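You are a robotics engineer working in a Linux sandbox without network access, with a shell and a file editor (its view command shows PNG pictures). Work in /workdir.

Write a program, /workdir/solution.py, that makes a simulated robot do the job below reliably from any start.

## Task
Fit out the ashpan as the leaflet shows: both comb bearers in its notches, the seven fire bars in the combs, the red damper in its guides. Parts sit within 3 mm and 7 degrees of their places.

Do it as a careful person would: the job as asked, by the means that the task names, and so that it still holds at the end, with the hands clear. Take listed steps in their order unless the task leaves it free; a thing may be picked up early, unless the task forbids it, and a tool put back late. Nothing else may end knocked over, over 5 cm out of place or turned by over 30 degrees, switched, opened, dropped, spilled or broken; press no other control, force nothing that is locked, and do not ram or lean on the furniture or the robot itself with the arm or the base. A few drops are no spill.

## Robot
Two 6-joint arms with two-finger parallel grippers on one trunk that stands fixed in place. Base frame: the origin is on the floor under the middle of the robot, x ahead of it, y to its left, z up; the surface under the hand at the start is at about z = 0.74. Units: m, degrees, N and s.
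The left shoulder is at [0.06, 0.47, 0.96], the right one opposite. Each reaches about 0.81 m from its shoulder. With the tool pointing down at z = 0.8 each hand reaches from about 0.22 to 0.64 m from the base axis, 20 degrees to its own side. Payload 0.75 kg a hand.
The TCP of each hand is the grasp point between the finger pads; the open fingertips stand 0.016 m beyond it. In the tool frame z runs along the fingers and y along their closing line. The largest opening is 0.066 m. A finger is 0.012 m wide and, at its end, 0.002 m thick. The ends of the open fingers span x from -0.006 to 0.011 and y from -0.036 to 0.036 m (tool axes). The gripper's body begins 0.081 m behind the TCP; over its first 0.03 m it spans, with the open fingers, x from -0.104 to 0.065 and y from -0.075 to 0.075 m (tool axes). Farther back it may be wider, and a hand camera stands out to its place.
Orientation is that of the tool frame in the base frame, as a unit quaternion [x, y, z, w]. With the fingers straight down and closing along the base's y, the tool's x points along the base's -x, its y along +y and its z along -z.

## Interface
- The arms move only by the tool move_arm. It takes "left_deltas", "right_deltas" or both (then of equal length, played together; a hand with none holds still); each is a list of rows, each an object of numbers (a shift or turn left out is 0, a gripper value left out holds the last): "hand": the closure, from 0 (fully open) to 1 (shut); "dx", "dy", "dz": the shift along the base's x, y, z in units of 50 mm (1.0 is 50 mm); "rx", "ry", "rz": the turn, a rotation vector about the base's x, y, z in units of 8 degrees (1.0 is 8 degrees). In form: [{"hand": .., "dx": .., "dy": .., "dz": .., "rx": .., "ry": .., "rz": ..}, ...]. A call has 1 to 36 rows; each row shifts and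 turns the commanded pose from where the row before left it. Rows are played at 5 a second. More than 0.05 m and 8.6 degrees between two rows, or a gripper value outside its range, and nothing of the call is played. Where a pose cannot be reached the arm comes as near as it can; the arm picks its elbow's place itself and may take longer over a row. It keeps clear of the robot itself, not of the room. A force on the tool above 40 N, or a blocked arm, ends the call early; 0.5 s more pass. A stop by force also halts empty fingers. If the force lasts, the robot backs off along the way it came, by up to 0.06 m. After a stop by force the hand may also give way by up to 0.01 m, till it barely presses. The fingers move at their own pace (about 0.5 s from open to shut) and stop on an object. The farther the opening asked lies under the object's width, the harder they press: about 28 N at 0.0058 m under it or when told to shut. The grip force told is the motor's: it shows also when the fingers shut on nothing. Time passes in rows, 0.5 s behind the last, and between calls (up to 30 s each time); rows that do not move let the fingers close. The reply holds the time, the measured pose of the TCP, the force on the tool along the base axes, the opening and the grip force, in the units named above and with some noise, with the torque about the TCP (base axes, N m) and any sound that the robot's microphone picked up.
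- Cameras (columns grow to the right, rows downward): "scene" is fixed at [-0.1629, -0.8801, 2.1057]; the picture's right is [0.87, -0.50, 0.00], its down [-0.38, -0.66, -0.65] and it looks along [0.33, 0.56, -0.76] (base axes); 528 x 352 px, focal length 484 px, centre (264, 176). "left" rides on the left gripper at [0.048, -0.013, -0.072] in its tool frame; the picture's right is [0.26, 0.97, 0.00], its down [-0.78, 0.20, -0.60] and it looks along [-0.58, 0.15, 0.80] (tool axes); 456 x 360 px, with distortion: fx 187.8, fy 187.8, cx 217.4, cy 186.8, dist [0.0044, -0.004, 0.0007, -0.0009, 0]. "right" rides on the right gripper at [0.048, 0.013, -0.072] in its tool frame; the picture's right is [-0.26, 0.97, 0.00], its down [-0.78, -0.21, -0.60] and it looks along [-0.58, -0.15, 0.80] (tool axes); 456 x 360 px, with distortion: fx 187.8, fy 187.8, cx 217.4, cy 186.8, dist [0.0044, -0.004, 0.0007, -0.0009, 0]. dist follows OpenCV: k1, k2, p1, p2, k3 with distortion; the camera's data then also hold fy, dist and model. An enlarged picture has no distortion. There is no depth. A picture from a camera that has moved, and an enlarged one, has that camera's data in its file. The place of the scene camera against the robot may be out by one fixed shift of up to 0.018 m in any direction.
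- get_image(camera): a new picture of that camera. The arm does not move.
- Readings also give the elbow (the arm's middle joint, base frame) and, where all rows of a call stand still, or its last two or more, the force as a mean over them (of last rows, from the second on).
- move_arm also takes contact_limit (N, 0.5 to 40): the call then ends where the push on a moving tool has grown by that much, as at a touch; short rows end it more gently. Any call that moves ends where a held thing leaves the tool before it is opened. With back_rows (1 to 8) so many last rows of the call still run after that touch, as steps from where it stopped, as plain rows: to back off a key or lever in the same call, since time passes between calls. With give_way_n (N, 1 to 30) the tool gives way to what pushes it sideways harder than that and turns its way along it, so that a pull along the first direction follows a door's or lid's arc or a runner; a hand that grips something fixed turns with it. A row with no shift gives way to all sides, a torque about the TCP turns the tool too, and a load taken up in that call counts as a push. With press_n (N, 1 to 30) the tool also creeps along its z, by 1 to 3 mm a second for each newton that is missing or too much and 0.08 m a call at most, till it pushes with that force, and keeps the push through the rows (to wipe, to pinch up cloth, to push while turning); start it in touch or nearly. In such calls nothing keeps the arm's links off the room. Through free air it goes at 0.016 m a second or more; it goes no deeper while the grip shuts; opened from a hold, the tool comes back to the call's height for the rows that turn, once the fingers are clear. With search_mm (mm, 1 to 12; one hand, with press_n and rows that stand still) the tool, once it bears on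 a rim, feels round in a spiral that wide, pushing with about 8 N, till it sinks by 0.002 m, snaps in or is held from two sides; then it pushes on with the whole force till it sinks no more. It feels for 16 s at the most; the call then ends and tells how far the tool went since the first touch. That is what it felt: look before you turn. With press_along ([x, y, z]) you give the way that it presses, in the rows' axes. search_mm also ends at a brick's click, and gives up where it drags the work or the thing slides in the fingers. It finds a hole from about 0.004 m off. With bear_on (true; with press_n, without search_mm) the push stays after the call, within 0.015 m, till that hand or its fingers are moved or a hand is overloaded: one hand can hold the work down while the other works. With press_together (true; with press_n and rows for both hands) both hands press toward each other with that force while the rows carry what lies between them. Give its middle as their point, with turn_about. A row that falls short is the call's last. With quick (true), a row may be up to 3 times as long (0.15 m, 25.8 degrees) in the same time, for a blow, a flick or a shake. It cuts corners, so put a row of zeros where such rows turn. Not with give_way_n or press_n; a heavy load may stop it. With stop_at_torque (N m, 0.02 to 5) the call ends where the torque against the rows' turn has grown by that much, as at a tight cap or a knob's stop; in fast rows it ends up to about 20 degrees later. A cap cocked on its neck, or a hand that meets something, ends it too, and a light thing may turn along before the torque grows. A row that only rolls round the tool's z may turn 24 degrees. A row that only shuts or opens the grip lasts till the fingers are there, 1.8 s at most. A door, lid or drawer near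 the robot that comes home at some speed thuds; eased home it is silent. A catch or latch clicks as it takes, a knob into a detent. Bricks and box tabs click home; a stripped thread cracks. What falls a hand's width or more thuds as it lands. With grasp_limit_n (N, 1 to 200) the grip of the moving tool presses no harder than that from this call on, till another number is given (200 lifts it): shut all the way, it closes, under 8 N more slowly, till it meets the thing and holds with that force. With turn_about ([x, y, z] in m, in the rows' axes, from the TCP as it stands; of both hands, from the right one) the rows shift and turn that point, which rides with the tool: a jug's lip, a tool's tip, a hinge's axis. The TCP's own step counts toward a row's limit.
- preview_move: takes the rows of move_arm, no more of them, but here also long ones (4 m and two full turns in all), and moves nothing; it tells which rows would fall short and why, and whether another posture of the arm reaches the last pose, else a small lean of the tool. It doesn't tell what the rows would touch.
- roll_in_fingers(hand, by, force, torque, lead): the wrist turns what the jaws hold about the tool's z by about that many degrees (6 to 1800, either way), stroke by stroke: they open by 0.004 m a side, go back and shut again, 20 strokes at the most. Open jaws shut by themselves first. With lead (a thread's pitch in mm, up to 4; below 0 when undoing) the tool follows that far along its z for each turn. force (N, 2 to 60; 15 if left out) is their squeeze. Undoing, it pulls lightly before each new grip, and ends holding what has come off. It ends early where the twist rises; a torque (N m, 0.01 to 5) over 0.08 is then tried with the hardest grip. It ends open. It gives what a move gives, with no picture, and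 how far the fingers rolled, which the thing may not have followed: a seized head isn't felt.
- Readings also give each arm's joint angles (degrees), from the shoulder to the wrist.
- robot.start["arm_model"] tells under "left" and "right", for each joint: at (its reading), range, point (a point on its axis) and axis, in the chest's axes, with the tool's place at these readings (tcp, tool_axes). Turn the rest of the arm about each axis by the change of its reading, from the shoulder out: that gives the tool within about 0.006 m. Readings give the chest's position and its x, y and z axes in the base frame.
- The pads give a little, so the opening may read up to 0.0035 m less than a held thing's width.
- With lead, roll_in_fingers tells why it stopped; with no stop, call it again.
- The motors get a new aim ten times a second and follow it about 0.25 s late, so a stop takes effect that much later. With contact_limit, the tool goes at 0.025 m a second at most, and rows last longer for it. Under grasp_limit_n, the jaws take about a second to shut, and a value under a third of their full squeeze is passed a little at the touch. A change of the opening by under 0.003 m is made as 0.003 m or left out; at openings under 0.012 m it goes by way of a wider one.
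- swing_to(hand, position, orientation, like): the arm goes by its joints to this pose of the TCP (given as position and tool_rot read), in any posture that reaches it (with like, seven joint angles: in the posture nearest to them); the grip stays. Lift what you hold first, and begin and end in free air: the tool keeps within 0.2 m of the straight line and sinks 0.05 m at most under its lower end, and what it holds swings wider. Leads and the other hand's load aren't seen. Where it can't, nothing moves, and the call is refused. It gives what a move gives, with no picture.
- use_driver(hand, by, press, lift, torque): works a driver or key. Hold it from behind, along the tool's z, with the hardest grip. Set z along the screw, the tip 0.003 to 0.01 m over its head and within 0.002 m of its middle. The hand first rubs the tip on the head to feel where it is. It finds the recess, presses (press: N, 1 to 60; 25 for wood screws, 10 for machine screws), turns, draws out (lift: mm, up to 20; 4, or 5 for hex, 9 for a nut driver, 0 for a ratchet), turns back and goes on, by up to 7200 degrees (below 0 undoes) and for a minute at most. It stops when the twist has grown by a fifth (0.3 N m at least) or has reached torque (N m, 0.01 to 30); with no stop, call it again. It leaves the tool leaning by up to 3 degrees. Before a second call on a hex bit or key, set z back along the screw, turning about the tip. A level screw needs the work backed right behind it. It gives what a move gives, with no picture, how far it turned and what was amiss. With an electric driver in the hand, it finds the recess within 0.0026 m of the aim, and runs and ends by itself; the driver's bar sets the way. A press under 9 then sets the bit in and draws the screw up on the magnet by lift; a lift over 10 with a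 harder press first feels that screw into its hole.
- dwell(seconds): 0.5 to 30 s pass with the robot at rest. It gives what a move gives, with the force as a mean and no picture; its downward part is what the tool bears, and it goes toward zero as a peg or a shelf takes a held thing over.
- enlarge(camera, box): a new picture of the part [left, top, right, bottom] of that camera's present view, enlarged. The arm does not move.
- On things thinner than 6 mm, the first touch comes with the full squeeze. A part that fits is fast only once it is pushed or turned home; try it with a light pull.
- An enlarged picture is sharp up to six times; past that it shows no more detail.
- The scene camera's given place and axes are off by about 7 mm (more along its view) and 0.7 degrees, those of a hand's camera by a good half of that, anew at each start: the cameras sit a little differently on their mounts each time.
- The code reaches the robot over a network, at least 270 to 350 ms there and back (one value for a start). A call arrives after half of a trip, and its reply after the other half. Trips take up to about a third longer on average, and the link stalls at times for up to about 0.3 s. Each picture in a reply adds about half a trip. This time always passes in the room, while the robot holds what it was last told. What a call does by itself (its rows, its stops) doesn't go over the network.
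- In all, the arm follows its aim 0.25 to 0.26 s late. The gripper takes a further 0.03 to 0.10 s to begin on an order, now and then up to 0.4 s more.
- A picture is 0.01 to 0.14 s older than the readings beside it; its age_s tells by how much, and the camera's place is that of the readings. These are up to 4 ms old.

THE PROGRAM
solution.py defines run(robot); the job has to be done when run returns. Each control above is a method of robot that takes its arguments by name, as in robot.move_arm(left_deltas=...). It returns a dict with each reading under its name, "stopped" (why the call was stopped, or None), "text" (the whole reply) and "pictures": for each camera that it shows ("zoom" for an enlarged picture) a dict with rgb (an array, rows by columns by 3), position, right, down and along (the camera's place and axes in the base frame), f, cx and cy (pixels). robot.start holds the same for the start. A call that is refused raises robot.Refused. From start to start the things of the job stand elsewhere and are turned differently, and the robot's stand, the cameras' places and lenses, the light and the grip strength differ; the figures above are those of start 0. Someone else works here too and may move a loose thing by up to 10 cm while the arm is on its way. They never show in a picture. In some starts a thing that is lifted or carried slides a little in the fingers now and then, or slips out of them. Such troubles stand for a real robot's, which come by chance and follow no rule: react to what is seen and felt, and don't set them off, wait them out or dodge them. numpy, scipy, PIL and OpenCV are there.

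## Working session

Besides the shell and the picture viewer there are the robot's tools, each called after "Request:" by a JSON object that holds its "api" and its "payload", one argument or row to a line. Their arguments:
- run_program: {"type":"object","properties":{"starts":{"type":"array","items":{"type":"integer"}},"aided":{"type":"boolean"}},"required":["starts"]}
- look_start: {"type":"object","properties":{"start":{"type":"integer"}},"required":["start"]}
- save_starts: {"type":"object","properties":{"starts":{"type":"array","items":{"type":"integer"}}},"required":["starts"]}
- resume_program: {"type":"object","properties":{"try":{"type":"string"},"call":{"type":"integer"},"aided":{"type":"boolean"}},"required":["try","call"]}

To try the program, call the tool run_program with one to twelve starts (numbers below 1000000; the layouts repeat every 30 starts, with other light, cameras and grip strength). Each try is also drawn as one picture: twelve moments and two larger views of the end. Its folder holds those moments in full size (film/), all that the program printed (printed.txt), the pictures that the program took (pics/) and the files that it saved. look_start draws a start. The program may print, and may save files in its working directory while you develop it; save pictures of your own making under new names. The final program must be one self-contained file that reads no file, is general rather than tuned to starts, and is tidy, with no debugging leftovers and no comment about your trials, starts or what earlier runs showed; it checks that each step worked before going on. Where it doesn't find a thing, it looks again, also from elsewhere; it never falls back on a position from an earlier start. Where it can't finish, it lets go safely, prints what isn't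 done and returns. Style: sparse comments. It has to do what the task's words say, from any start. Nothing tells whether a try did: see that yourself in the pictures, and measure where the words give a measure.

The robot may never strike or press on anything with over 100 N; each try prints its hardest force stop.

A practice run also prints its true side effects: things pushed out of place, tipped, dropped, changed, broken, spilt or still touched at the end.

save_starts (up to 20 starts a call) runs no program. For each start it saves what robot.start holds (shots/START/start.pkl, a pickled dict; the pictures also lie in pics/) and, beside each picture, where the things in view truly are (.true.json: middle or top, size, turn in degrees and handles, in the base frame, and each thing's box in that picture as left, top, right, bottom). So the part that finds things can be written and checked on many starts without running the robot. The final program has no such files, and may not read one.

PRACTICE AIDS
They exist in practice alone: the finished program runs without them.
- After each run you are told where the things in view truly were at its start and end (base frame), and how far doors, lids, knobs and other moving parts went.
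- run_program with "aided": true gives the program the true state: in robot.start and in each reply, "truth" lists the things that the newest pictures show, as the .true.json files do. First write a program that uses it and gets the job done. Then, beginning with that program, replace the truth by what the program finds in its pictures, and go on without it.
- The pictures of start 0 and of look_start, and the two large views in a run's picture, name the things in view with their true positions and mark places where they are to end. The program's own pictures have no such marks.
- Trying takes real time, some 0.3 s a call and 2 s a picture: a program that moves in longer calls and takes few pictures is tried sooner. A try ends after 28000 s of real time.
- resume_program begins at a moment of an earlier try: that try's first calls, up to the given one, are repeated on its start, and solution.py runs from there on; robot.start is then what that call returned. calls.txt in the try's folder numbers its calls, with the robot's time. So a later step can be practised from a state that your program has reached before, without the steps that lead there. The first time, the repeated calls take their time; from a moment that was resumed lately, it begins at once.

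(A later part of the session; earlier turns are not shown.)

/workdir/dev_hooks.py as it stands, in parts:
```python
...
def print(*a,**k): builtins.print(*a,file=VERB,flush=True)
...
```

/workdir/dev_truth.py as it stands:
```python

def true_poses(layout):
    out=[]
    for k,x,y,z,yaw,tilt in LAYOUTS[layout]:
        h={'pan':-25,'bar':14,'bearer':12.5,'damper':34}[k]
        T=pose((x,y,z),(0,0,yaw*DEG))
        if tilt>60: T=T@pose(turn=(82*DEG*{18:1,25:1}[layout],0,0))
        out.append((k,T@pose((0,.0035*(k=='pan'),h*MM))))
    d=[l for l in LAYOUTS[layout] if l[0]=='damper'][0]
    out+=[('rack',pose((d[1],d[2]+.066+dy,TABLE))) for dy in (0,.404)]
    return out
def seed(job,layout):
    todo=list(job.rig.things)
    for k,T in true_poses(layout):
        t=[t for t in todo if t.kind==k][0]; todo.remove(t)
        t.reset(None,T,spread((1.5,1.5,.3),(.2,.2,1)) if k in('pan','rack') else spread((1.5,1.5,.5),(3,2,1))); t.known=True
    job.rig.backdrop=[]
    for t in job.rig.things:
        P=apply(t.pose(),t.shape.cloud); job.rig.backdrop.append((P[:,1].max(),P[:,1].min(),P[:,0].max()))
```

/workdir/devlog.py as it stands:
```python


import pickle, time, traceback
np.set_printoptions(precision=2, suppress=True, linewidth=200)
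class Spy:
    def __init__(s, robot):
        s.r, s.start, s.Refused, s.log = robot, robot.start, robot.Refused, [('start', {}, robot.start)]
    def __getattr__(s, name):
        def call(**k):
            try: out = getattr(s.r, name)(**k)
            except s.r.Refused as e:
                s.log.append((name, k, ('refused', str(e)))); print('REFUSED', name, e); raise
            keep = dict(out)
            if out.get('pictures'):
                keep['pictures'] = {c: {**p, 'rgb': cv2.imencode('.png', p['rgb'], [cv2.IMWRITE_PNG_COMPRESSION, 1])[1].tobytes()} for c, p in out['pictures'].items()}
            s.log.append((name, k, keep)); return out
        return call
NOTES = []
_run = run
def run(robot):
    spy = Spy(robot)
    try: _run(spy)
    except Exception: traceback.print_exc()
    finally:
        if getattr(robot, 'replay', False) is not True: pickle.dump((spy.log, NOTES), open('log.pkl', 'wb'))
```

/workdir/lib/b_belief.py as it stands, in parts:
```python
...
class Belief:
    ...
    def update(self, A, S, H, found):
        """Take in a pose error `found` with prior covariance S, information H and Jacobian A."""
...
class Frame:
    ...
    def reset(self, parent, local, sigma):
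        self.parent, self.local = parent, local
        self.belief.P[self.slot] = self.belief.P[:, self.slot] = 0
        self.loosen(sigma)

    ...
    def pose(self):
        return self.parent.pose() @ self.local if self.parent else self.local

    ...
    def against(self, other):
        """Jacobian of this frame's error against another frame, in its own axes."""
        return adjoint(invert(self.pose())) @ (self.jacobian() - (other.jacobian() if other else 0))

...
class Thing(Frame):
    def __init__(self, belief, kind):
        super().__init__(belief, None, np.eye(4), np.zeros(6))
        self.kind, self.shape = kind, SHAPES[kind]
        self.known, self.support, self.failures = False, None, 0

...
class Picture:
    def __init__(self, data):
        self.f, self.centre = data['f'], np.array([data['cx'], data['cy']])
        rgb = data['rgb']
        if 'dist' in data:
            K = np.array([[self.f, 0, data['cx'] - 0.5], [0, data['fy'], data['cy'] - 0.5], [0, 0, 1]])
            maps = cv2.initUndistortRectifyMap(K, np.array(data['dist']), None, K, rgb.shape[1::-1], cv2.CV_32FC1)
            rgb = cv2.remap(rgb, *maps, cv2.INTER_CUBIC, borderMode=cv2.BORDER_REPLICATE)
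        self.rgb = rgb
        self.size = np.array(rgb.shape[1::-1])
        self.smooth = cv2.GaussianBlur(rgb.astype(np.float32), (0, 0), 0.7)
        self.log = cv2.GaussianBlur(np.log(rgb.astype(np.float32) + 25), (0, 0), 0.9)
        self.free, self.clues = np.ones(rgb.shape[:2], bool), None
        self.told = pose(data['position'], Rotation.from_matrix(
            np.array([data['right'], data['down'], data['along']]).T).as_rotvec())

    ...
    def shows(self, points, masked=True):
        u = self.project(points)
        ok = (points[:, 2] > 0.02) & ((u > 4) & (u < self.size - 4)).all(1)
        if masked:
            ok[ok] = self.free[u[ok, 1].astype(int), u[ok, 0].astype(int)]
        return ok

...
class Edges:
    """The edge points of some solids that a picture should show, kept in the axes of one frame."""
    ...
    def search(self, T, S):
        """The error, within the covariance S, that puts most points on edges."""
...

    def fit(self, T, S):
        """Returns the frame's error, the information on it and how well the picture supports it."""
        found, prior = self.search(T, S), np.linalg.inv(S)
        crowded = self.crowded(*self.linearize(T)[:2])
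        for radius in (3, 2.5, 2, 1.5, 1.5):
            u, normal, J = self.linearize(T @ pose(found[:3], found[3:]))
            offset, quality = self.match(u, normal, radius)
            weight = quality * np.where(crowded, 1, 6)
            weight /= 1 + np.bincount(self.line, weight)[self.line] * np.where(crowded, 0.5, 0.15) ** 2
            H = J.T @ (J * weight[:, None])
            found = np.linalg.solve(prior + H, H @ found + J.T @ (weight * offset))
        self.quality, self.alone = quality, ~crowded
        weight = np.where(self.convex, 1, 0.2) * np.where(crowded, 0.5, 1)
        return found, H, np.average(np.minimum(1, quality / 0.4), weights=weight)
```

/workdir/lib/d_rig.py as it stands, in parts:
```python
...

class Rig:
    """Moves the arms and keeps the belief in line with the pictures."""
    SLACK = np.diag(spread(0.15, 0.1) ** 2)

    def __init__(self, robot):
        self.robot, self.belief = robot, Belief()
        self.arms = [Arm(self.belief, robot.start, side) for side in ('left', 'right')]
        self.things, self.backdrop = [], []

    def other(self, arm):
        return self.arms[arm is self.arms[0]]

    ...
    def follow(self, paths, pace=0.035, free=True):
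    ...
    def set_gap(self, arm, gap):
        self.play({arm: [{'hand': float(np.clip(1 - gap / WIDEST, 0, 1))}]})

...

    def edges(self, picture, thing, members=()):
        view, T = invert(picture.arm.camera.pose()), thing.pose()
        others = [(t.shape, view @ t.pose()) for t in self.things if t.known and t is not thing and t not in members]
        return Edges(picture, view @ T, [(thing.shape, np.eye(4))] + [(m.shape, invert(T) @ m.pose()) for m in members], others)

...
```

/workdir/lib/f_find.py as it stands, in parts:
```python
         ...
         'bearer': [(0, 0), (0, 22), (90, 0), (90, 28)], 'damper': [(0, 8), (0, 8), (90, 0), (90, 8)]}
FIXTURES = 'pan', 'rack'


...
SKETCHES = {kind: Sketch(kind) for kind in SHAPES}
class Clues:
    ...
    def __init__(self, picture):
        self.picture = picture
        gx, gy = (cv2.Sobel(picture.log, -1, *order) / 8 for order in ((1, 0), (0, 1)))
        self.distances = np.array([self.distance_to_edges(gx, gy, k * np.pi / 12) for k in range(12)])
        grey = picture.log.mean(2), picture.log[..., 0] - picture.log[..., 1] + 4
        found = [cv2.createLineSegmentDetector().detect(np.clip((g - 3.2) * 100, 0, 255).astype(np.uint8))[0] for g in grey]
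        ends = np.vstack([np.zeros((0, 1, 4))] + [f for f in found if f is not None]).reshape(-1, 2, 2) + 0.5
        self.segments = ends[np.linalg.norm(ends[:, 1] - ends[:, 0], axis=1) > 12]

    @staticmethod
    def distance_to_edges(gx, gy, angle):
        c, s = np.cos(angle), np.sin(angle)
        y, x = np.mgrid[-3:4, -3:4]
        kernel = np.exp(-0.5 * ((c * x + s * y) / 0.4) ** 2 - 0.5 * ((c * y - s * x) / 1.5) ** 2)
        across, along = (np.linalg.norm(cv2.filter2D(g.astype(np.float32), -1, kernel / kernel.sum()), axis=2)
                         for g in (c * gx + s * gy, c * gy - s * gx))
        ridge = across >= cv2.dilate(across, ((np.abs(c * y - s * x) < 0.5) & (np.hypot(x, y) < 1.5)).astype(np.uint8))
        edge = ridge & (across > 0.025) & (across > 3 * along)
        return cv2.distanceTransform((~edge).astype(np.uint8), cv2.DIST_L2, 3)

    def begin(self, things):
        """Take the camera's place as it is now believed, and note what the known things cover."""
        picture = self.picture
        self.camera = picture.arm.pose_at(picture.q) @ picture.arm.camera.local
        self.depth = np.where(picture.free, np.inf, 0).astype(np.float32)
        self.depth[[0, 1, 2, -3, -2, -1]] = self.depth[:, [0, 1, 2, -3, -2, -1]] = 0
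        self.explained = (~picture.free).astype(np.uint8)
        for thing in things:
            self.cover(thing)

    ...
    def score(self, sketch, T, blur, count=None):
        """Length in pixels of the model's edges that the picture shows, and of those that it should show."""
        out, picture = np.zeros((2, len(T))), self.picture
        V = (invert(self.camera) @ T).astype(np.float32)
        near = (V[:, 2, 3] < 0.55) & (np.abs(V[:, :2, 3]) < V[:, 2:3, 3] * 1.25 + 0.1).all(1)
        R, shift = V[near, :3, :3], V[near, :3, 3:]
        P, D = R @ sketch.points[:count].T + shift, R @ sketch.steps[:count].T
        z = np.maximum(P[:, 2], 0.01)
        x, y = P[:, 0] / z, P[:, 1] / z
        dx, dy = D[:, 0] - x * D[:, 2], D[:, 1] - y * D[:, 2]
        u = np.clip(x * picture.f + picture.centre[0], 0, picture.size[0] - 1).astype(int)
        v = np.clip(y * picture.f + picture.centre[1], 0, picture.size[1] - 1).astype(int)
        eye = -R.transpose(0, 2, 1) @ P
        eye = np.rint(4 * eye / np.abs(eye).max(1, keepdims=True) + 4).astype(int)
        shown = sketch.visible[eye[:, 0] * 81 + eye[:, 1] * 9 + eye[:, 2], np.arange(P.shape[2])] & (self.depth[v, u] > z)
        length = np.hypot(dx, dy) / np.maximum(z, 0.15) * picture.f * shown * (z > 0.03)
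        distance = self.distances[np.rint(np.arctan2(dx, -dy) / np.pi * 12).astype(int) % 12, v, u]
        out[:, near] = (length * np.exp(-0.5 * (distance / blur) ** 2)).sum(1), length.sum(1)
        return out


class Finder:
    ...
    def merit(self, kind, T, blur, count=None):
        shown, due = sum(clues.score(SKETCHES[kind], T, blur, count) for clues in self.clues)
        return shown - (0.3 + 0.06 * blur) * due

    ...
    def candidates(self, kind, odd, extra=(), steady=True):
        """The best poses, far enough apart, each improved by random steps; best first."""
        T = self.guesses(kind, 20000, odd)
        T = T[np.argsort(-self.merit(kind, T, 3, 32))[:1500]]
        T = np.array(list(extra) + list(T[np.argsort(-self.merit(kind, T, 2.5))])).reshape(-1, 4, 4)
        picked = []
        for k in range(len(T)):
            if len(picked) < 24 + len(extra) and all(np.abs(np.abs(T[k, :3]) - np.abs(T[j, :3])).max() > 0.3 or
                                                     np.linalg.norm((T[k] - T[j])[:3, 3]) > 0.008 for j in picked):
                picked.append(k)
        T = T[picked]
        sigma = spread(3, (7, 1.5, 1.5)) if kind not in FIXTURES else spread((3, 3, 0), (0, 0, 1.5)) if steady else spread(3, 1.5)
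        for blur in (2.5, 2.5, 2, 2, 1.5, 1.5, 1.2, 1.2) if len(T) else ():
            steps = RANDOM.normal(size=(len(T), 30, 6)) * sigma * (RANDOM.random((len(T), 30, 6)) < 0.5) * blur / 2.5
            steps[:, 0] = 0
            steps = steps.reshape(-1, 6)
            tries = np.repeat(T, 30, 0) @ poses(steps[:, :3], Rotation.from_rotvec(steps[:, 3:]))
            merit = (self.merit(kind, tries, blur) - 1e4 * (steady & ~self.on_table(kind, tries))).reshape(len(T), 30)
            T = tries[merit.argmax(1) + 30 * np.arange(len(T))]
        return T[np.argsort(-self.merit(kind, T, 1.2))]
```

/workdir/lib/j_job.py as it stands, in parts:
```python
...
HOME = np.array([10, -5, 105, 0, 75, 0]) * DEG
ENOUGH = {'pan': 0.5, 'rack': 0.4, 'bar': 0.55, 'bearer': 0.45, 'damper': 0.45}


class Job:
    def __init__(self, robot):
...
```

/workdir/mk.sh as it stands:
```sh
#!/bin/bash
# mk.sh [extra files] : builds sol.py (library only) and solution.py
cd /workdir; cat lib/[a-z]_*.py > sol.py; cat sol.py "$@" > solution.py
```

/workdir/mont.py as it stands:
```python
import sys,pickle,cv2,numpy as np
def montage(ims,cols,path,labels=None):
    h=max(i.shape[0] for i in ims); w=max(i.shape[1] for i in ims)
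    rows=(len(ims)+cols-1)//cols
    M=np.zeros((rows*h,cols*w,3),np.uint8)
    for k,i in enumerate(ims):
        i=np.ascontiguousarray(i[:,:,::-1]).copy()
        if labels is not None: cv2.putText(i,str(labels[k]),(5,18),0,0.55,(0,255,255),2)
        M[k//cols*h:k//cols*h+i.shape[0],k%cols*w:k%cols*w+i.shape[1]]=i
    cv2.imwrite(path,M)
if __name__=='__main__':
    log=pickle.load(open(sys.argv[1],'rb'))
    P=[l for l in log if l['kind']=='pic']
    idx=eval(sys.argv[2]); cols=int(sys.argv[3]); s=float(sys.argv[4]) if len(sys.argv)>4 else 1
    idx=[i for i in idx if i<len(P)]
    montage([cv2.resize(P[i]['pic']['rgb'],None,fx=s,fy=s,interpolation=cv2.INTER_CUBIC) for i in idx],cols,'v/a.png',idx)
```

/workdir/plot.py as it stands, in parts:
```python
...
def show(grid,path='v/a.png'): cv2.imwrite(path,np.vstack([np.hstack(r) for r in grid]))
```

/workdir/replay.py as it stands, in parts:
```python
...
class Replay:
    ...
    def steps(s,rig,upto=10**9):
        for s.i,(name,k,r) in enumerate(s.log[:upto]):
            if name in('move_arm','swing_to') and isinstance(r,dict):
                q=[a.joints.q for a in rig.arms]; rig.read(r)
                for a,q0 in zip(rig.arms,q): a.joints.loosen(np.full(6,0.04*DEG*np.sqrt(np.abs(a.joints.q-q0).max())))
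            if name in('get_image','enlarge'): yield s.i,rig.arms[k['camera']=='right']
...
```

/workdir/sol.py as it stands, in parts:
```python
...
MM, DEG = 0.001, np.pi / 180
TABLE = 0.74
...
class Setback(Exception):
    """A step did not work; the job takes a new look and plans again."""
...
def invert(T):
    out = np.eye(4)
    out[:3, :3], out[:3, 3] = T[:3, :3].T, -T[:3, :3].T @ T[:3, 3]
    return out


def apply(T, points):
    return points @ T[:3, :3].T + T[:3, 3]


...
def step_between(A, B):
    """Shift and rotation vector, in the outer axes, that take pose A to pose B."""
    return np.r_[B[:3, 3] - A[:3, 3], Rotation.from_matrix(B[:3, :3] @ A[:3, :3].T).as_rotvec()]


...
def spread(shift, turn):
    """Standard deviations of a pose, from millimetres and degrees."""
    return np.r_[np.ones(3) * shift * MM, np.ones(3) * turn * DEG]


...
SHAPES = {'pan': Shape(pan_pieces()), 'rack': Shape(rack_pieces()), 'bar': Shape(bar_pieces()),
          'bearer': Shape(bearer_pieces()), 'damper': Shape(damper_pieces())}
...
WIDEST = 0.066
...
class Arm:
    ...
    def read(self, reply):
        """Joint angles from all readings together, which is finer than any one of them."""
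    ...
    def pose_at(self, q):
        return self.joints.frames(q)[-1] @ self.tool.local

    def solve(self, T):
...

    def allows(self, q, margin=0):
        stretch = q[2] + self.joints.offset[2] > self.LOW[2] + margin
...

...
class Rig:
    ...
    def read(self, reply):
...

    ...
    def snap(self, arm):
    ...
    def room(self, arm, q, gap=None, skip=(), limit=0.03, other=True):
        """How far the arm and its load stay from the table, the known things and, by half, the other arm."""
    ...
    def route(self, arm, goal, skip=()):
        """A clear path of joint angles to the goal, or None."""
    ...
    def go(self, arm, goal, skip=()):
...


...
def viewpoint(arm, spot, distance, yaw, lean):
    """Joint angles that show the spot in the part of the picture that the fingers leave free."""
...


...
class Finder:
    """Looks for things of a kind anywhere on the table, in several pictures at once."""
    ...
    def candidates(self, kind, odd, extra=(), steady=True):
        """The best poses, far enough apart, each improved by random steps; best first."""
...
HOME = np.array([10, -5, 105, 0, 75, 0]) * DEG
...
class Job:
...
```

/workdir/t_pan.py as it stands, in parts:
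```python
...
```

```bash
cd /workdir && python - <<'E'
s=open('lib/f_find.py').read()
s=s.replace('''        self.distances = np.array([self.distance_to_edges(gx, gy, k * np.pi / 12) for k in range(12)])
''','''        distances = [self.distance_to_edges(gx, gy, k * np.pi / 12) for k in range(12)]
        self.odds = {blur: np.array([self.log_odds(d, blur) for d in distances], np.float16) for blur in (COARSE, FINE)}
''')
s=s.replace('''    def begin(self, things):''','''    @staticmethod
    def log_odds(distance, blur):
        """How much a pixel speaks for a model edge; in clutter, where anything would match, little."""
        near = np.exp(-0.5 * (distance / blur) ** 2)
        return np.log(0.3 + 0.7 * near / np.maximum(cv2.blur(near, (25, 25)), 0.15))

    def begin(self, things):''')
s=s.replace('''        """Length in pixels of the model's edges that the picture shows, and of those that it should show."""''','''        """The evidence for each pose, and the length in pixels of the edges that it rests on."""''')
s=s.replace('''        distance = self.distances[np.rint(np.arctan2(dx, -dy) / np.pi * 12).astype(int) % 12, v, u]
        out[:, near] = (length * np.exp(-0.5 * (distance / blur) ** 2)).sum(1), length.sum(1)''','''        odds = self.odds[blur][np.rint(np.arctan2(dx, -dy) / np.pi * 12).astype(int) % 12, v, u]
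        out[:, near] = (length * odds).sum(1), length.sum(1)''')
s=s.replace('''        shown, due = sum(clues.score(SKETCHES[kind], T, blur, count) for clues in self.clues)
        return shown - (0.3 + 0.06 * blur) * due''','''        return sum(clues.score(SKETCHES[kind], T, blur, count)[0] for clues in self.clues)''')
s=s.replace("FIXTURES = 'pan', 'rack'","FIXTURES = 'pan', 'rack'\nCOARSE, FINE = 2.2, 1.1")
s=s.replace("self.merit(kind, T, 3, 32)","self.merit(kind, T, COARSE, 40)").replace("self.merit(kind, T, 2.5)","self.merit(kind, T, COARSE)").replace("self.merit(kind, T, 1.2)","self.merit(kind, T, FINE)")
s=s.replace("for blur in (2.5, 2.5, 2, 2, 1.5, 1.5, 1.2, 1.2) if","for blur in 5 * [COARSE] + 4 * [FINE] if")
open('lib/f_find.py','w').write(s)
E
./mk.sh; sed -i 's/C,1.2)/C,FINE)/; s/print(s,i,.*/print(s,i,d.round(),sh[:4].round(),due[:1].round(),"other",max([-999]+[x for x,T in zip(sh,C) if np.linalg.norm((T-Tt)[:3,3])>.04]).__round__())/' t_pan.py; python t_pan.py
```

```text
2 5 [ 0.  6.  3. -0. -0. -3.] [795. 782. 229. 226.] [1688.] other 229
2 7 [ 6.  3. -0. -0.  1. -3.] [490. 401. 398. 321.] [841.] other 287
2 18 [ 7.  2. 12. -1. -1. -2.] [517. 208. 200. 198.] [1673.] other 208
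2 20 [ 5.  1. -3.  0. -1. -1.] [542. 460. 412. 410.] [972.] other 122
3 5 [   7.    4.   -0.    4.   -3. -175.] [481. 347. 266. 224.] [1370.] other 224
3 7 [-11.  -7.  -3.  -1.   1.   7.] [218. 208. 188. 176.] [420.] other 157
3 18 [11.  4.  0.  3. -3. -3.] [858. 752. 299. 254.] [1332.] other 299
3 20 [ 2.  6. -9.  2. -1. -3.] [631. 456. 259. 208.] [1081.] other 259
4 5 [ -1. -15.  -4.   1.   1.   2.] [744. 707. 340. 248.] [1496.] other 340
4 7 [-8. -7. -5.  0. -0.  2.] [522. 475. 254. 247.] [1157.] other 224
4 18 [-10.  16.  -7.   2.   3.   0.] [767. 612. 418. 413.] [1436.] other 413
4 20 [-6.  6.  7. -1.  2. -1.] [266. 259. 229. 213.] [334.] other 213
5 5 [ -2.  17.   2.   0.  -1. 174.] [369. 255. 250. 248.] [807.] other 255
5 7 [ 316. -125.   -5.   -3.    1.  -14.] [483. 471. 448. 354.] [993.] other 483
5 18 [ -1.  -3.  -3.   2.   1. 178.] [378. 325. 325. 311.] [883.] other 209
5 20 [ 6. -2. -1. -0.  0. -0.] [660. 645. 301. 227.] [924.] other 227
6 5 [   3.   -4.   -1.   -2.   -2. -179.] [516. 513. 468. 442.] [899.] other 381
6 7 [  1.  -5.   0.  -2.   0. 180.] [611. 557. 431. 357.] [697.] other 321
6 18 [ -9.   5. -10.   1.   2.   2.] [500. 186. 183. 146.] [873.] other 186
6 20 [-2. -4.  2. -1.  0.  1.] [489. 459. 396. 281.] [1282.] other 281
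7 5 [ 2.  2. -4.  1. -1. -1.] [523. 484. 325. 266.] [996.] other 203
7 7 [ 4.  2. -1.  1. -1. -1.] [615. 570. 447. 349.] [904.] other 349
7 18 [ 0. 27. -8.  4.  2. -0.] [575. 376. 304. 199.] [969.] other 199
7 20 [-5. 16. -2.  0. -2. -0.] [420. 325. 307. 207.] [1017.] other 106
9 5 [  3.  -2.  -1.   2.  -0. 177.] [596. 580. 562. 328.] [1134.] other 328
9 7 [  6.   2.   1.   2.  -1. 177.] [601. 593. 578. 372.] [705.] other 255
9 18 [-11.  -6.  -0.  -2.  -1.   4.] [433. 402. 296. 272.] [723.] other 296
9 20 [ 3. -9.  8. -3. -1.  5.] [560. 516. 392. 316.] [1260.] other 316
10 5 [  76. -359.   -2.   -0.    1.  -95.] [333. 286. 202. 190.] [820.] other 333
10 7 [-2. 15.  4.  1.  0. -0.] [444. 424. 413. 255.] [805.] other 255
10 18 [  12.   -4.    0.   -4.   -2. -180.] [247. 126. 119. 116.] [723.] other 119
10 20 [  17.    4.   -6.    9.    2. -179.] [637. 486. 431. 335.] [1350.] other 215
```

```bash
cd /workdir && cat > t_cover.py <<'E'
from replay import *
SURVEY=eval(sys.argv[1])
R=Replay('016_start2'); job=Job(R); rig=job.rig
pics={}
for i,arm in R.steps(rig,21):
    if i in(5,18): pics[arm]=rig.snap(arm)
for a in rig.arms: a.joints.q=HOME*a.mirror
X,Y=np.meshgrid(np.arange(.12,.76,.04),np.arange(.6,-.5,-.05)); G=np.c_[X.ravel(),Y.ravel(),np.full(X.size,TABLE+.03)]
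cnt=np.zeros(len(G),int); pan={a:np.zeros(30,int) for a in rig.arms}
for arm in rig.arms:
    for x,y,d,yaw,lean in SURVEY:
        q=viewpoint(arm,np.array([x,0.03+y*arm.sign,TABLE+.03]),d,yaw*DEG*arm.sign,lean*DEG)
        view=invert(arm.pose_at(q)@arm.camera.local); P=apply(view,G)
        cnt+=pics[arm].shows(P)&(np.linalg.norm(P,axis=1)<.42)
        f=np.array([pics[arm].shows(apply(view@[T for k,T in true_poses(L) if k=='pan'][0],SHAPES['pan'].points)).mean() for L in range(30)])
        pan[arm]+=f>.8
        print(arm.side[0],(x,y,d,yaw,lean),arm.allows(q,3*DEG),(q/DEG).round(),'room %.0f'%(rig.room(arm,q,limit=.1)/MM),'pan',(f>.8).sum())
for a in rig.arms: print(pan[a])
print('\n'.join('%5.2f '%y+''.join('%2d'%min(c,9) for c in r) for y,r in zip(Y[:,0],cnt.reshape(X.shape))))
E
python t_cover.py "[(0.44,0.34,0.28,100,15),(0.44,0.18,0.28,100,15),(0.44,0.0,0.33,95,20),(0.36,0.06,0.33,-10,0),(0.54,0.08,0.33,-10,-25),(0.55,0.3,0.28,0,-15),(0.29,0.3,0.28,-10,15),(0.44,0.24,0.28,-85,0),(0.44,0.0,0.33,-85,-15)]"
```

```text
l (0.44, 0.34, 0.28, 100, 15) True [  2.   3. 106. -16.  70. -93.] room 100 pan 0
l (0.44, 0.18, 0.28, 100, 15) True [ -23.    8.   99.  -14.   66. -118.] room 100 pan 0
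l (0.44, 0.0, 0.33, 95, 20) True [ -38.   21.   73.  -15.   73. -130.] room 100 pan 22
l (0.36, 0.06, 0.33, -10, 0) True [-52.  26.  59.   0.  95. -42.] room 100 pan 21
l (0.54, 0.08, 0.33, -10, -25) True [-48.  16.  83.  17.  62. -44.] room 100 pan 2
l (0.55, 0.3, 0.28, 0, -15) True [-19.  13.  91.   6.  62. -22.] room 100 pan 0
l (0.29, 0.3, 0.28, -10, 15) True [-25.   6. 102.  -4.  87. -14.] room 100 pan 0
l (0.44, 0.24, 0.28, -85, 0) True [-29.  16.  85.  -0.  79.  56.] room 100 pan 13
l (0.44, 0.0, 0.33, -85, -15) True [-41.  27.  60. -10.  82.  44.] room 100 pan 18
r (0.44, 0.34, 0.28, 100, 15) True [  7.   3. 106.  16.  68. 101.] room 100 pan 0
r (0.44, 0.18, 0.28, 100, 15) True [ 29.  12.  93.  13.  65. 125.] room 100 pan 0
r (0.44, 0.0, 0.33, 95, 20) True [ 43.  29.  61.  14.  76. 136.] room 100 pan 23
r (0.36, 0.06, 0.33, -10, 0) False [ 55.  45.  25.  -0. 110.  45.] room 100 pan 25
r (0.54, 0.08, 0.33, -10, -25) True [ 53.  27.  66. -18.  70.  46.] room 100 pan 2
r (0.55, 0.3, 0.28, 0, -15) True [26. 18. 83. -7. 66. 29.] room 100 pan 0
r (0.29, 0.3, 0.28, -10, 15) True [32. 12. 93.  6. 89. 21.] room 100 pan 0
r (0.44, 0.24, 0.28, -85, 0) True [ 36.  23.  73.   0.  84. -49.] room 100 pan 10
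r (0.44, 0.0, 0.33, -85, -15) True [ 46.  43.  33.   9.  93. -37.] room 100 pan 15
[3 1 3 2 2 2 2 3 4 2 1 4 2 2 4 2 3 4 3 2 2 3 2 3 2 3 3 2 3 2]
[2 1 3 2 3 1 3 2 3 3 1 4 1 3 4 3 2 4 3 2 3 4 3 2 2 2 2 2 2 3]
 0.60  0 0 2 2 2 2 2 2 1 2 1 1 1 0 0 0
 0.55  0 0 1 2 2 2 3 3 3 3 2 1 1 1 0 0
 0.50  0 0 1 1 3 3 3 2 3 3 1 1 1 1 0 0
 0.45  0 0 1 2 2 3 3 2 2 4 3 3 3 2 1 1
 0.40  0 1 1 3 3 3 3 3 3 5 4 3 4 3 3 1
 0.35  0 1 1 2 3 3 4 4 5 7 6 5 3 3 2 2
 0.30  0 1 1 2 4 6 6 6 7 5 5 5 5 3 2 2
 0.25  0 1 3 5 6 6 5 5 6 5 6 5 5 3 2 2
 0.20  0 1 2 4 5 6 5 5 6 7 7 5 4 2 0 1
 0.15  0 1 2 3 5 7 6 7 6 7 6 8 3 4 2 0
 0.10  0 0 2 4 5 7 6 7 7 8 8 8 7 4 2 0
 0.05  0 0 4 5 7 6 8 8 8 9 9 9 7 6 2 0
-0.00  0 0 4 4 8 7 8 9 8 9 9 9 8 6 2 0
-0.05  0 1 3 6 6 7 7 7 6 8 7 8 7 4 3 0
-0.10  0 2 2 3 6 7 7 6 5 7 7 7 4 4 3 0
-0.15  0 1 2 4 6 6 6 5 5 7 6 5 5 3 2 1
-0.20  0 1 3 5 6 6 6 5 6 6 5 5 5 4 3 2
-0.25  0 1 1 2 4 5 6 6 7 7 6 5 5 3 3 2
-0.30  0 1 1 2 3 3 3 4 4 7 6 5 5 3 3 1
-0.35  0 1 1 3 3 3 3 3 3 4 3 3 3 3 3 1
-0.40  0 0 1 2 2 3 3 3 3 3 2 3 3 2 2 1
-0.45  0 0 1 1 3 3 3 3 3 3 1 1 2 2 1 0
```

```bash
cd /workdir && python - <<'E'
s=open('lib/b_belief.py').read()
s=s.replace('''    def fit(self, T, S):
        """Returns the frame's error, the information on it and how well the picture supports it."""
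        found, prior = self.search(T, S), np.linalg.inv(S)
''','''    def fit(self, T, S, guess=None):
        """Returns the frame's error, the information on it and how well the picture supports it."""
        if guess is None:
            found = self.search(T, S)
        else:
            found = guess + self.search(T @ pose(guess[:3], guess[3:]), np.diag(spread(3, 1.5) ** 2))
        prior = np.linalg.inv(S)
''')
s=s.replace("        self.quality, self.alone = quality, ~crowded\n","")
open('lib/b_belief.py','w').write(s)
s=open('lib/d_rig.py').read()
old=s[s.index("    def edges(self, picture, thing"):]
s=s.replace(old,'''    def edges(self, picture, thing):
        view = invert(picture.arm.camera.pose())
        others = [(t.shape, view @ t.pose()) for t in self.things if t.known and t is not thing]
        return Edges(picture, view @ thing.pose(), [(thing.shape, np.eye(4))], others)

    def measure(self, frame, camera, edges, enough, guess=None):
        """Fit the frame to the picture and take the result in if it is likely and has enough support."""
        A = frame.against(camera)
        S = A @ self.belief.P @ A.T + self.SLACK
        found, H, support = edges.fit(invert(camera.pose()) @ frame.pose(), S, guess)
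        if support >= enough and found @ np.linalg.solve(S, found) < 60:
            self.belief.update(A, S, H, found)
        return support

    def study(self, picture, things, seen=None):
        """Measure the things in a picture, new or old; seen is a first guess at the pose in the camera's frame."""
        arm = picture.arm
        now, arm.joints.q = arm.joints.q, picture.q
        for thing in things:
            edges, guess = self.edges(picture, thing), None
            if seen is not None:
                guess = step_between(np.eye(4), invert(thing.pose()) @ arm.camera.pose() @ seen)
            if edges.count >= 25:
                picture.support[thing] = self.measure(thing, arm.camera, edges, ENOUGH[thing.kind], guess), edges.count
        arm.joints.q = now
''')
s=s.replace('''class Rig:''','''ENOUGH = {'pan': 0.5, 'rack': 0.4, 'bar': 0.55, 'bearer': 0.45, 'damper': 0.45}


class Rig:''')
open('lib/d_rig.py','w').write(s)
s=open('lib/b_belief.py').read()
s=s.replace("self.free, self.clues = np.ones(rgb.shape[:2], bool), None","self.free, self.clues, self.support = np.ones(rgb.shape[:2], bool), None, {}")
s=s.replace("self.known, self.support, self.failures = False, None, 0","self.known, self.failures = False, 0")
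open('lib/b_belief.py','w').write(s)
E
cat > lib/h_scout.py <<'E'


# ---------------------------------------------------------------- taking stock

HOME = np.array([10, -5, 105, 0, 75, 0]) * DEG
HALF_TURN = pose(turn=(0, 0, np.pi))
# Views of the left half of the table, mirrored for the right arm: spot (x, y), distance, yaw and lean.
SURVEY = [(0.42, 0.39, 0.3, 100, 15), (0.44, 0.2, 0.28, 100, 15), (0.44, 0.02, 0.33, 95, 20), (0.34, 0.1, 0.3, -10, 0),
          (0.54, 0.1, 0.33, -10, -25), (0.55, 0.33, 0.28, 0, -15), (0.26, 0.35, 0.3, -10, 20), (0.44, 0.26, 0.28, -85, 0),
          (0.44, 0.04, 0.31, -85, -15)]


def upright(T, z):
    return pose((T[0, 3], T[1, 3], z), (0, 0, np.arctan2(T[1, 0], T[0, 0])))


def same_place(A, B, distance):
    return np.linalg.norm((A - B)[:3, 3]) < distance and abs(A[:3, 0] @ B[:3, 0]) > 0.98


class Scout:
    """Looks round with the hand cameras, and keeps the list of things true."""

    def __init__(self, rig):
        self.rig = rig
        rig.things = [Thing(rig.belief, kind) for kind in ['pan'] + 2 * ['rack'] + 2 * ['bearer'] + 7 * ['bar'] + ['damper']]
        self.pan = rig.things[0]

    def known(self):
        return [thing for thing in self.rig.things if thing.known]

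    def look(self, arm):
        picture = self.rig.snap(arm)
        self.rig.study(picture, self.known())
        return picture

    def park(self, arm):
        if np.abs(arm.joints.q - HOME * arm.mirror).max() > 5 * DEG:
            self.rig.go(arm, HOME * arm.mirror)

    def tour(self, arm, goals):
        """Pictures from those of the joint angles that the arm can get to."""
        rig, pictures = self.rig, []
        self.park(rig.other(arm))
        if arm.held is None and arm.gap < 0.06:
            rig.set_gap(arm, WIDEST)
        for q in goals:
            path = rig.route(arm, q) if arm.allows(q) and rig.room(arm, q) > 0.02 else None
            if path is not None:
                rig.follow({arm: path})
                pictures.append(self.look(arm))
        return pictures

    def survey(self, twist=0):
        return [picture for arm in self.rig.arms[::-1] for picture in self.tour(arm, [
            viewpoint(arm, np.array([x, y * arm.sign, TABLE + 0.03]), distance, (yaw + twist) * arm.sign * DEG, lean * DEG)
            for x, y, distance, yaw, lean in SURVEY])]

    def circle(self, spot, distance):
        """Pictures of a spot from several sides."""
        return [picture for arm in self.rig.arms for picture in self.tour(arm, [
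            viewpoint(arm, spot, distance, yaw * arm.sign * DEG, lean * DEG) for yaw, lean in ((-75, -25), (-15, -20), (80, 20))])]

    def sightings(self, pictures):
        """What looks like the pan in single pictures: (merit, picture, pose)."""
        out = []
        for picture in pictures:
            finder = Finder([picture], [])
            found = finder.candidates('pan', 0, steady=False)[:4]
            out += [(merit, picture, T) for merit, T in zip(finder.merit('pan', found, FINE), found) if merit > 250]
        return sorted(out, key=lambda sighting: -sighting[0])

    def calibrate(self, pictures):
        """Find the pan as the place on which most pictures agree, and set both arms right by it."""
        def agreeing(T):
            return list({p: (merit, p, U) for merit, p, U in sightings[::-1] if same_place(T, U, 0.045)}.values())[::-1]

        sightings = self.sightings(pictures)
        votes = max((agreeing(T) for _, _, T in sightings), key=lambda group: sum(s[0] for s in group), default=[])
        if len(votes) < 2:
            raise Setback('the ashpan is not in sight')
        first = max(votes, key=lambda s: s[0])[2]
        close = self.circle(np.mean([T[:3, 3] for _, _, T in votes], 0) + (0, 0, 0.03), 0.28)
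        sightings += self.sightings(close)
        sightings.sort(key=lambda sighting: -sighting[0])
        votes = sorted(agreeing(first), key=lambda s: -s[0])
        if any(sum(p.arm is arm for _, p, _ in votes) < 2 for arm in self.rig.arms):
            raise Setback('the ashpan was not seen well enough')
        self.pan.reset(None, upright(first, TABLE), spread((40, 40, 0.3), (0.1, 0.1, 8)))
        self.pan.known = True
        for _, picture, T in votes:
            T = T if T[:3, 0] @ first[:3, 0] > 0 else T @ HALF_TURN
            self.rig.study(picture, [self.pan], invert(picture.clues.camera) @ T)
        return pictures + close
E
python - <<'E'
s=open('/workdir/lib/j_job.py').read()
open('/workdir/old_j_job.py','w').write(s)
E
rm lib/j_job.py
cat > x_stock.py <<'E'

def run(robot):
    rig=Rig(robot); sc=Scout(rig)
    P=sc.calibrate(sc.survey())
    print(len(P), sc.pan.pose()[:3,3], [('%.2f'%p.support[sc.pan][0]) for p in P if sc.pan in p.support])
E
./mk.sh x_stock.py devlog.py
```

```text
(no output)
```

Request:
{"api": "run_program", "payload": {
  "starts": [30,31,38,40],
  "aided": true
}}

```text
start 30: the program ran to its end; ended at 102 s after 53 calls; force stops 0; side effects: none; picture: runs/017_start30/film.png
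truly, at the start (base frame, m): ashpan middle [0.384, 0.011, 0.765], turned -97.0 degrees; comb bearer middle [0.395, -0.207, 0.775], turned 0.0 degrees; comb bearer middle [0.395, -0.24, 0.775], turned 0.0 degrees; fire bar middle [0.395, 0.263, 0.764], turned 0.0 degrees; fire bar middle [0.395, 0.23, 0.764], turned 0.0 degrees; fire bar middle [0.395, 0.197, 0.764], turned 0.0 degrees; fire bar middle [0.31, 0.365, 0.754], turned 143.0 degrees; fire bar middle [0.395, 0.131, 0.764], turned 0.0 degrees; fire bar middle [0.395, -0.141, 0.764], turned 0.0 degrees; fire bar middle [0.395, -0.174, 0.764], turned 0.0 degrees; damper slide middle [0.395, -0.273, 0.782], turned 0.0 degrees; firegrate leaflet middle [0.798, 0.029, 0.873], turned -79.0 degrees
truly, at the end (base frame, m): ashpan middle [0.384, 0.011, 0.765], turned -97.0 degrees; comb bearer middle [0.395, -0.207, 0.775], turned 0.0 degrees; comb bearer middle [0.395, -0.24, 0.775], turned 0.0 degrees; fire bar middle [0.395, 0.263, 0.764], turned 0.0 degrees; fire bar middle [0.395, 0.23, 0.764], turned 0.0 degrees; fire bar middle [0.395, 0.197, 0.764], turned 0.0 degrees; fire bar middle [0.31, 0.365, 0.754], turned 143.0 degrees; fire bar middle [0.395, 0.131, 0.764], turned 0.0 degrees; fire bar middle [0.395, -0.141, 0.764], turned 0.0 degrees; fire bar middle [0.395, -0.174, 0.764], turned 0.0 degrees; damper slide middle [0.395, -0.273, 0.782], turned 0.0 degrees; scrap tray middle [0.575, 0.57, 0.754], turned -90.0 degrees; firegrate leaflet middle [0.798, 0.029, 0.873], turned -79.0 degrees
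24 [0.38 0.01 0.74] ['0.86', '0.67', '0.69', '0.93', '0.62', '0.76', '0.57', '0.72', '0.65', '0.64', '0.59', '0.71', '0.66', '0.60', '0.79', '0.75', '0.66']

start 31: the program ran to its end; ended at 105 s after 53 calls; force stops 0; side effects: none; picture: runs/017_start31/film.png
truly, at the start (base frame, m): ashpan middle [0.36, 0.028, 0.765], turned -83.0 degrees; comb bearer middle [0.345, -0.157, 0.775], turned 0.0 degrees; comb bearer middle [0.345, -0.19, 0.775], turned 0.0 degrees; fire bar middle [0.213, 0.371, 0.754], turned -74.0 degrees; fire bar middle [0.345, 0.28, 0.764], turned 0.0 degrees; fire bar middle [0.345, 0.247, 0.764], turned 0.0 degrees; fire bar middle [0.345, 0.214, 0.764], turned 0.0 degrees; fire bar middle [0.345, 0.181, 0.764], turned 0.0 degrees; fire bar middle [0.345, -0.091, 0.764], turned 0.0 degrees; fire bar middle [0.345, -0.124, 0.764], turned 0.0 degrees; damper slide middle [0.345, -0.223, 0.782], turned 0.0 degrees; firegrate leaflet middle [0.706, 0.15, 0.873], turned -91.0 degrees
truly, at the end (base frame, m): ashpan middle [0.36, 0.028, 0.765], turned -83.0 degrees; comb bearer middle [0.345, -0.157, 0.775], turned 0.0 degrees; comb bearer middle [0.345, -0.19, 0.775], turned 0.0 degrees; fire bar middle [0.213, 0.371, 0.754], turned -74.0 degrees; fire bar middle [0.345, 0.28, 0.764], turned 0.0 degrees; fire bar middle [0.345, 0.247, 0.764], turned 0.0 degrees; fire bar middle [0.345, 0.214, 0.764], turned 0.0 degrees; fire bar middle [0.345, 0.181, 0.764], turned 0.0 degrees; fire bar middle [0.345, -0.091, 0.764], turned 0.0 degrees; fire bar middle [0.345, -0.124, 0.764], turned 0.0 degrees; damper slide middle [0.345, -0.223, 0.782], turned 0.0 degrees; scrap tray middle [0.525, 0.62, 0.754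], turned -90.0 degrees; firegrate leaflet middle [0.706, 0.15, 0.873], turned -91.0 degrees
24 [0.35 0.04 0.74] ['0.75', '0.64', '0.75', '0.82', '0.63', '0.77', '0.58', '0.63', '0.59', '0.69', '0.65', '0.81', '0.79', '0.74']

start 38: the program ran to its end; ended at 88 s after 45 calls; force stops 0; side effects: none; picture: runs/017_start38/film.png
truly, at the start (base frame, m): ashpan middle [0.556, 0.036, 0.765], turned 68.0 degrees; comb bearer middle [0.516, -0.25, 0.752], turned -5.0 degrees; comb bearer middle [0.445, -0.19, 0.775], turned 0.0 degrees; fire bar middle [0.445, 0.313, 0.764], turned 0.0 degrees; fire bar middle [0.639, 0.359, 0.754], turned 20.0 degrees; fire bar middle [0.445, 0.247, 0.764], turned 0.0 degrees; fire bar middle [0.445, 0.214, 0.764], turned 0.0 degrees; fire bar middle [0.445, 0.181, 0.764], turned 0.0 degrees; fire bar middle [0.326, 0.031, 0.754], turned -87.0 degrees; fire bar middle [0.445, -0.124, 0.764], turned 0.0 degrees; damper slide middle [0.445, -0.223, 0.782], turned 0.0 degrees
truly, at the end (base frame, m): ashpan middle [0.556, 0.036, 0.765], turned 68.0 degrees; comb bearer middle [0.516, -0.25, 0.752], turned -5.0 degrees; comb bearer middle [0.445, -0.19, 0.775], turned 0.0 degrees; fire bar middle [0.445, 0.313, 0.764], turned 0.0 degrees; fire bar middle [0.639, 0.359, 0.754], turned 20.0 degrees; fire bar middle [0.445, 0.247, 0.764], turned 0.0 degrees; fire bar middle [0.445, 0.214, 0.764], turned 0.0 degrees; fire bar middle [0.445, 0.181, 0.764], turned 0.0 degrees; fire bar middle [0.326, 0.031, 0.754], turned -87.0 degrees; fire bar middle [0.445, -0.124, 0.764], turned 0.0 degrees; damper slide middle [0.445, -0.223, 0.782], turned 0.0 degrees
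20 [0.55 0.04 0.74] ['0.76', '0.82', '0.71', '0.65', '0.66', '0.73', '0.70', '0.86', '0.79', '0.73', '0.78', '0.91', '0.81', '0.61']

start 40: the program ran to its end; ended at 107 s after 53 calls; force stops 0; side effects: none; picture: runs/017_start40/film.png
truly, at the start (base frame, m): ashpan middle [0.309, 0.053, 0.765], turned 5.0 degrees; comb bearer middle [0.345, -0.157, 0.775], turned 0.0 degrees; comb bearer middle [0.345, -0.19, 0.775], turned 0.0 degrees; fire bar middle [0.345, 0.313, 0.764], turned 0.0 degrees; fire bar middle [0.345, 0.28, 0.764], turned 0.0 degrees; fire bar middle [0.345, 0.247, 0.764], turned 0.0 degrees; fire bar middle [0.345, 0.214, 0.764], turned 0.0 degrees; fire bar middle [0.345, 0.181, 0.764], turned 0.0 degrees; fire bar middle [0.345, -0.091, 0.764], turned 0.0 degrees; fire bar middle [0.345, -0.124, 0.764], turned 0.0 degrees; damper slide middle [0.345, -0.223, 0.782], turned 0.0 degrees; firegrate leaflet middle [0.663, 0.144, 0.873], turned -73.0 degrees
truly, at the end (base frame, m): ashpan middle [0.309, 0.053, 0.765], turned 5.0 degrees; comb bearer middle [0.345, -0.157, 0.775], turned 0.0 degrees; comb bearer middle [0.345, -0.19, 0.775], turned 0.0 degrees; fire bar middle [0.345, 0.313, 0.764], turned 0.0 degrees; fire bar middle [0.345, 0.28, 0.764], turned 0.0 degrees; fire bar middle [0.345, 0.247, 0.764], turned 0.0 degrees; fire bar middle [0.345, 0.214, 0.764], turned 0.0 degrees; fire bar middle [0.345, 0.181, 0.764], turned 0.0 degrees; fire bar middle [0.345, -0.091, 0.764], turned 0.0 degrees; fire bar middle [0.345, -0.124, 0.764], turned 0.0 degrees; damper slide middle [0.345, -0.223, 0.782], turned 0.0 degrees; scrap tray middle [0.525, 0.62, 0.754], turned -90.0 degrees; firegrate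 leaflet middle [0.663, 0.144, 0.873], turned -73.0 degrees
24 [0.29 0.05 0.74] ['0.44', '0.50', '0.56', '0.58', '0.50', '0.54', '0.46', '0.61', '0.80', '0.73', '0.52', '0.56', '0.58', '0.51']
```

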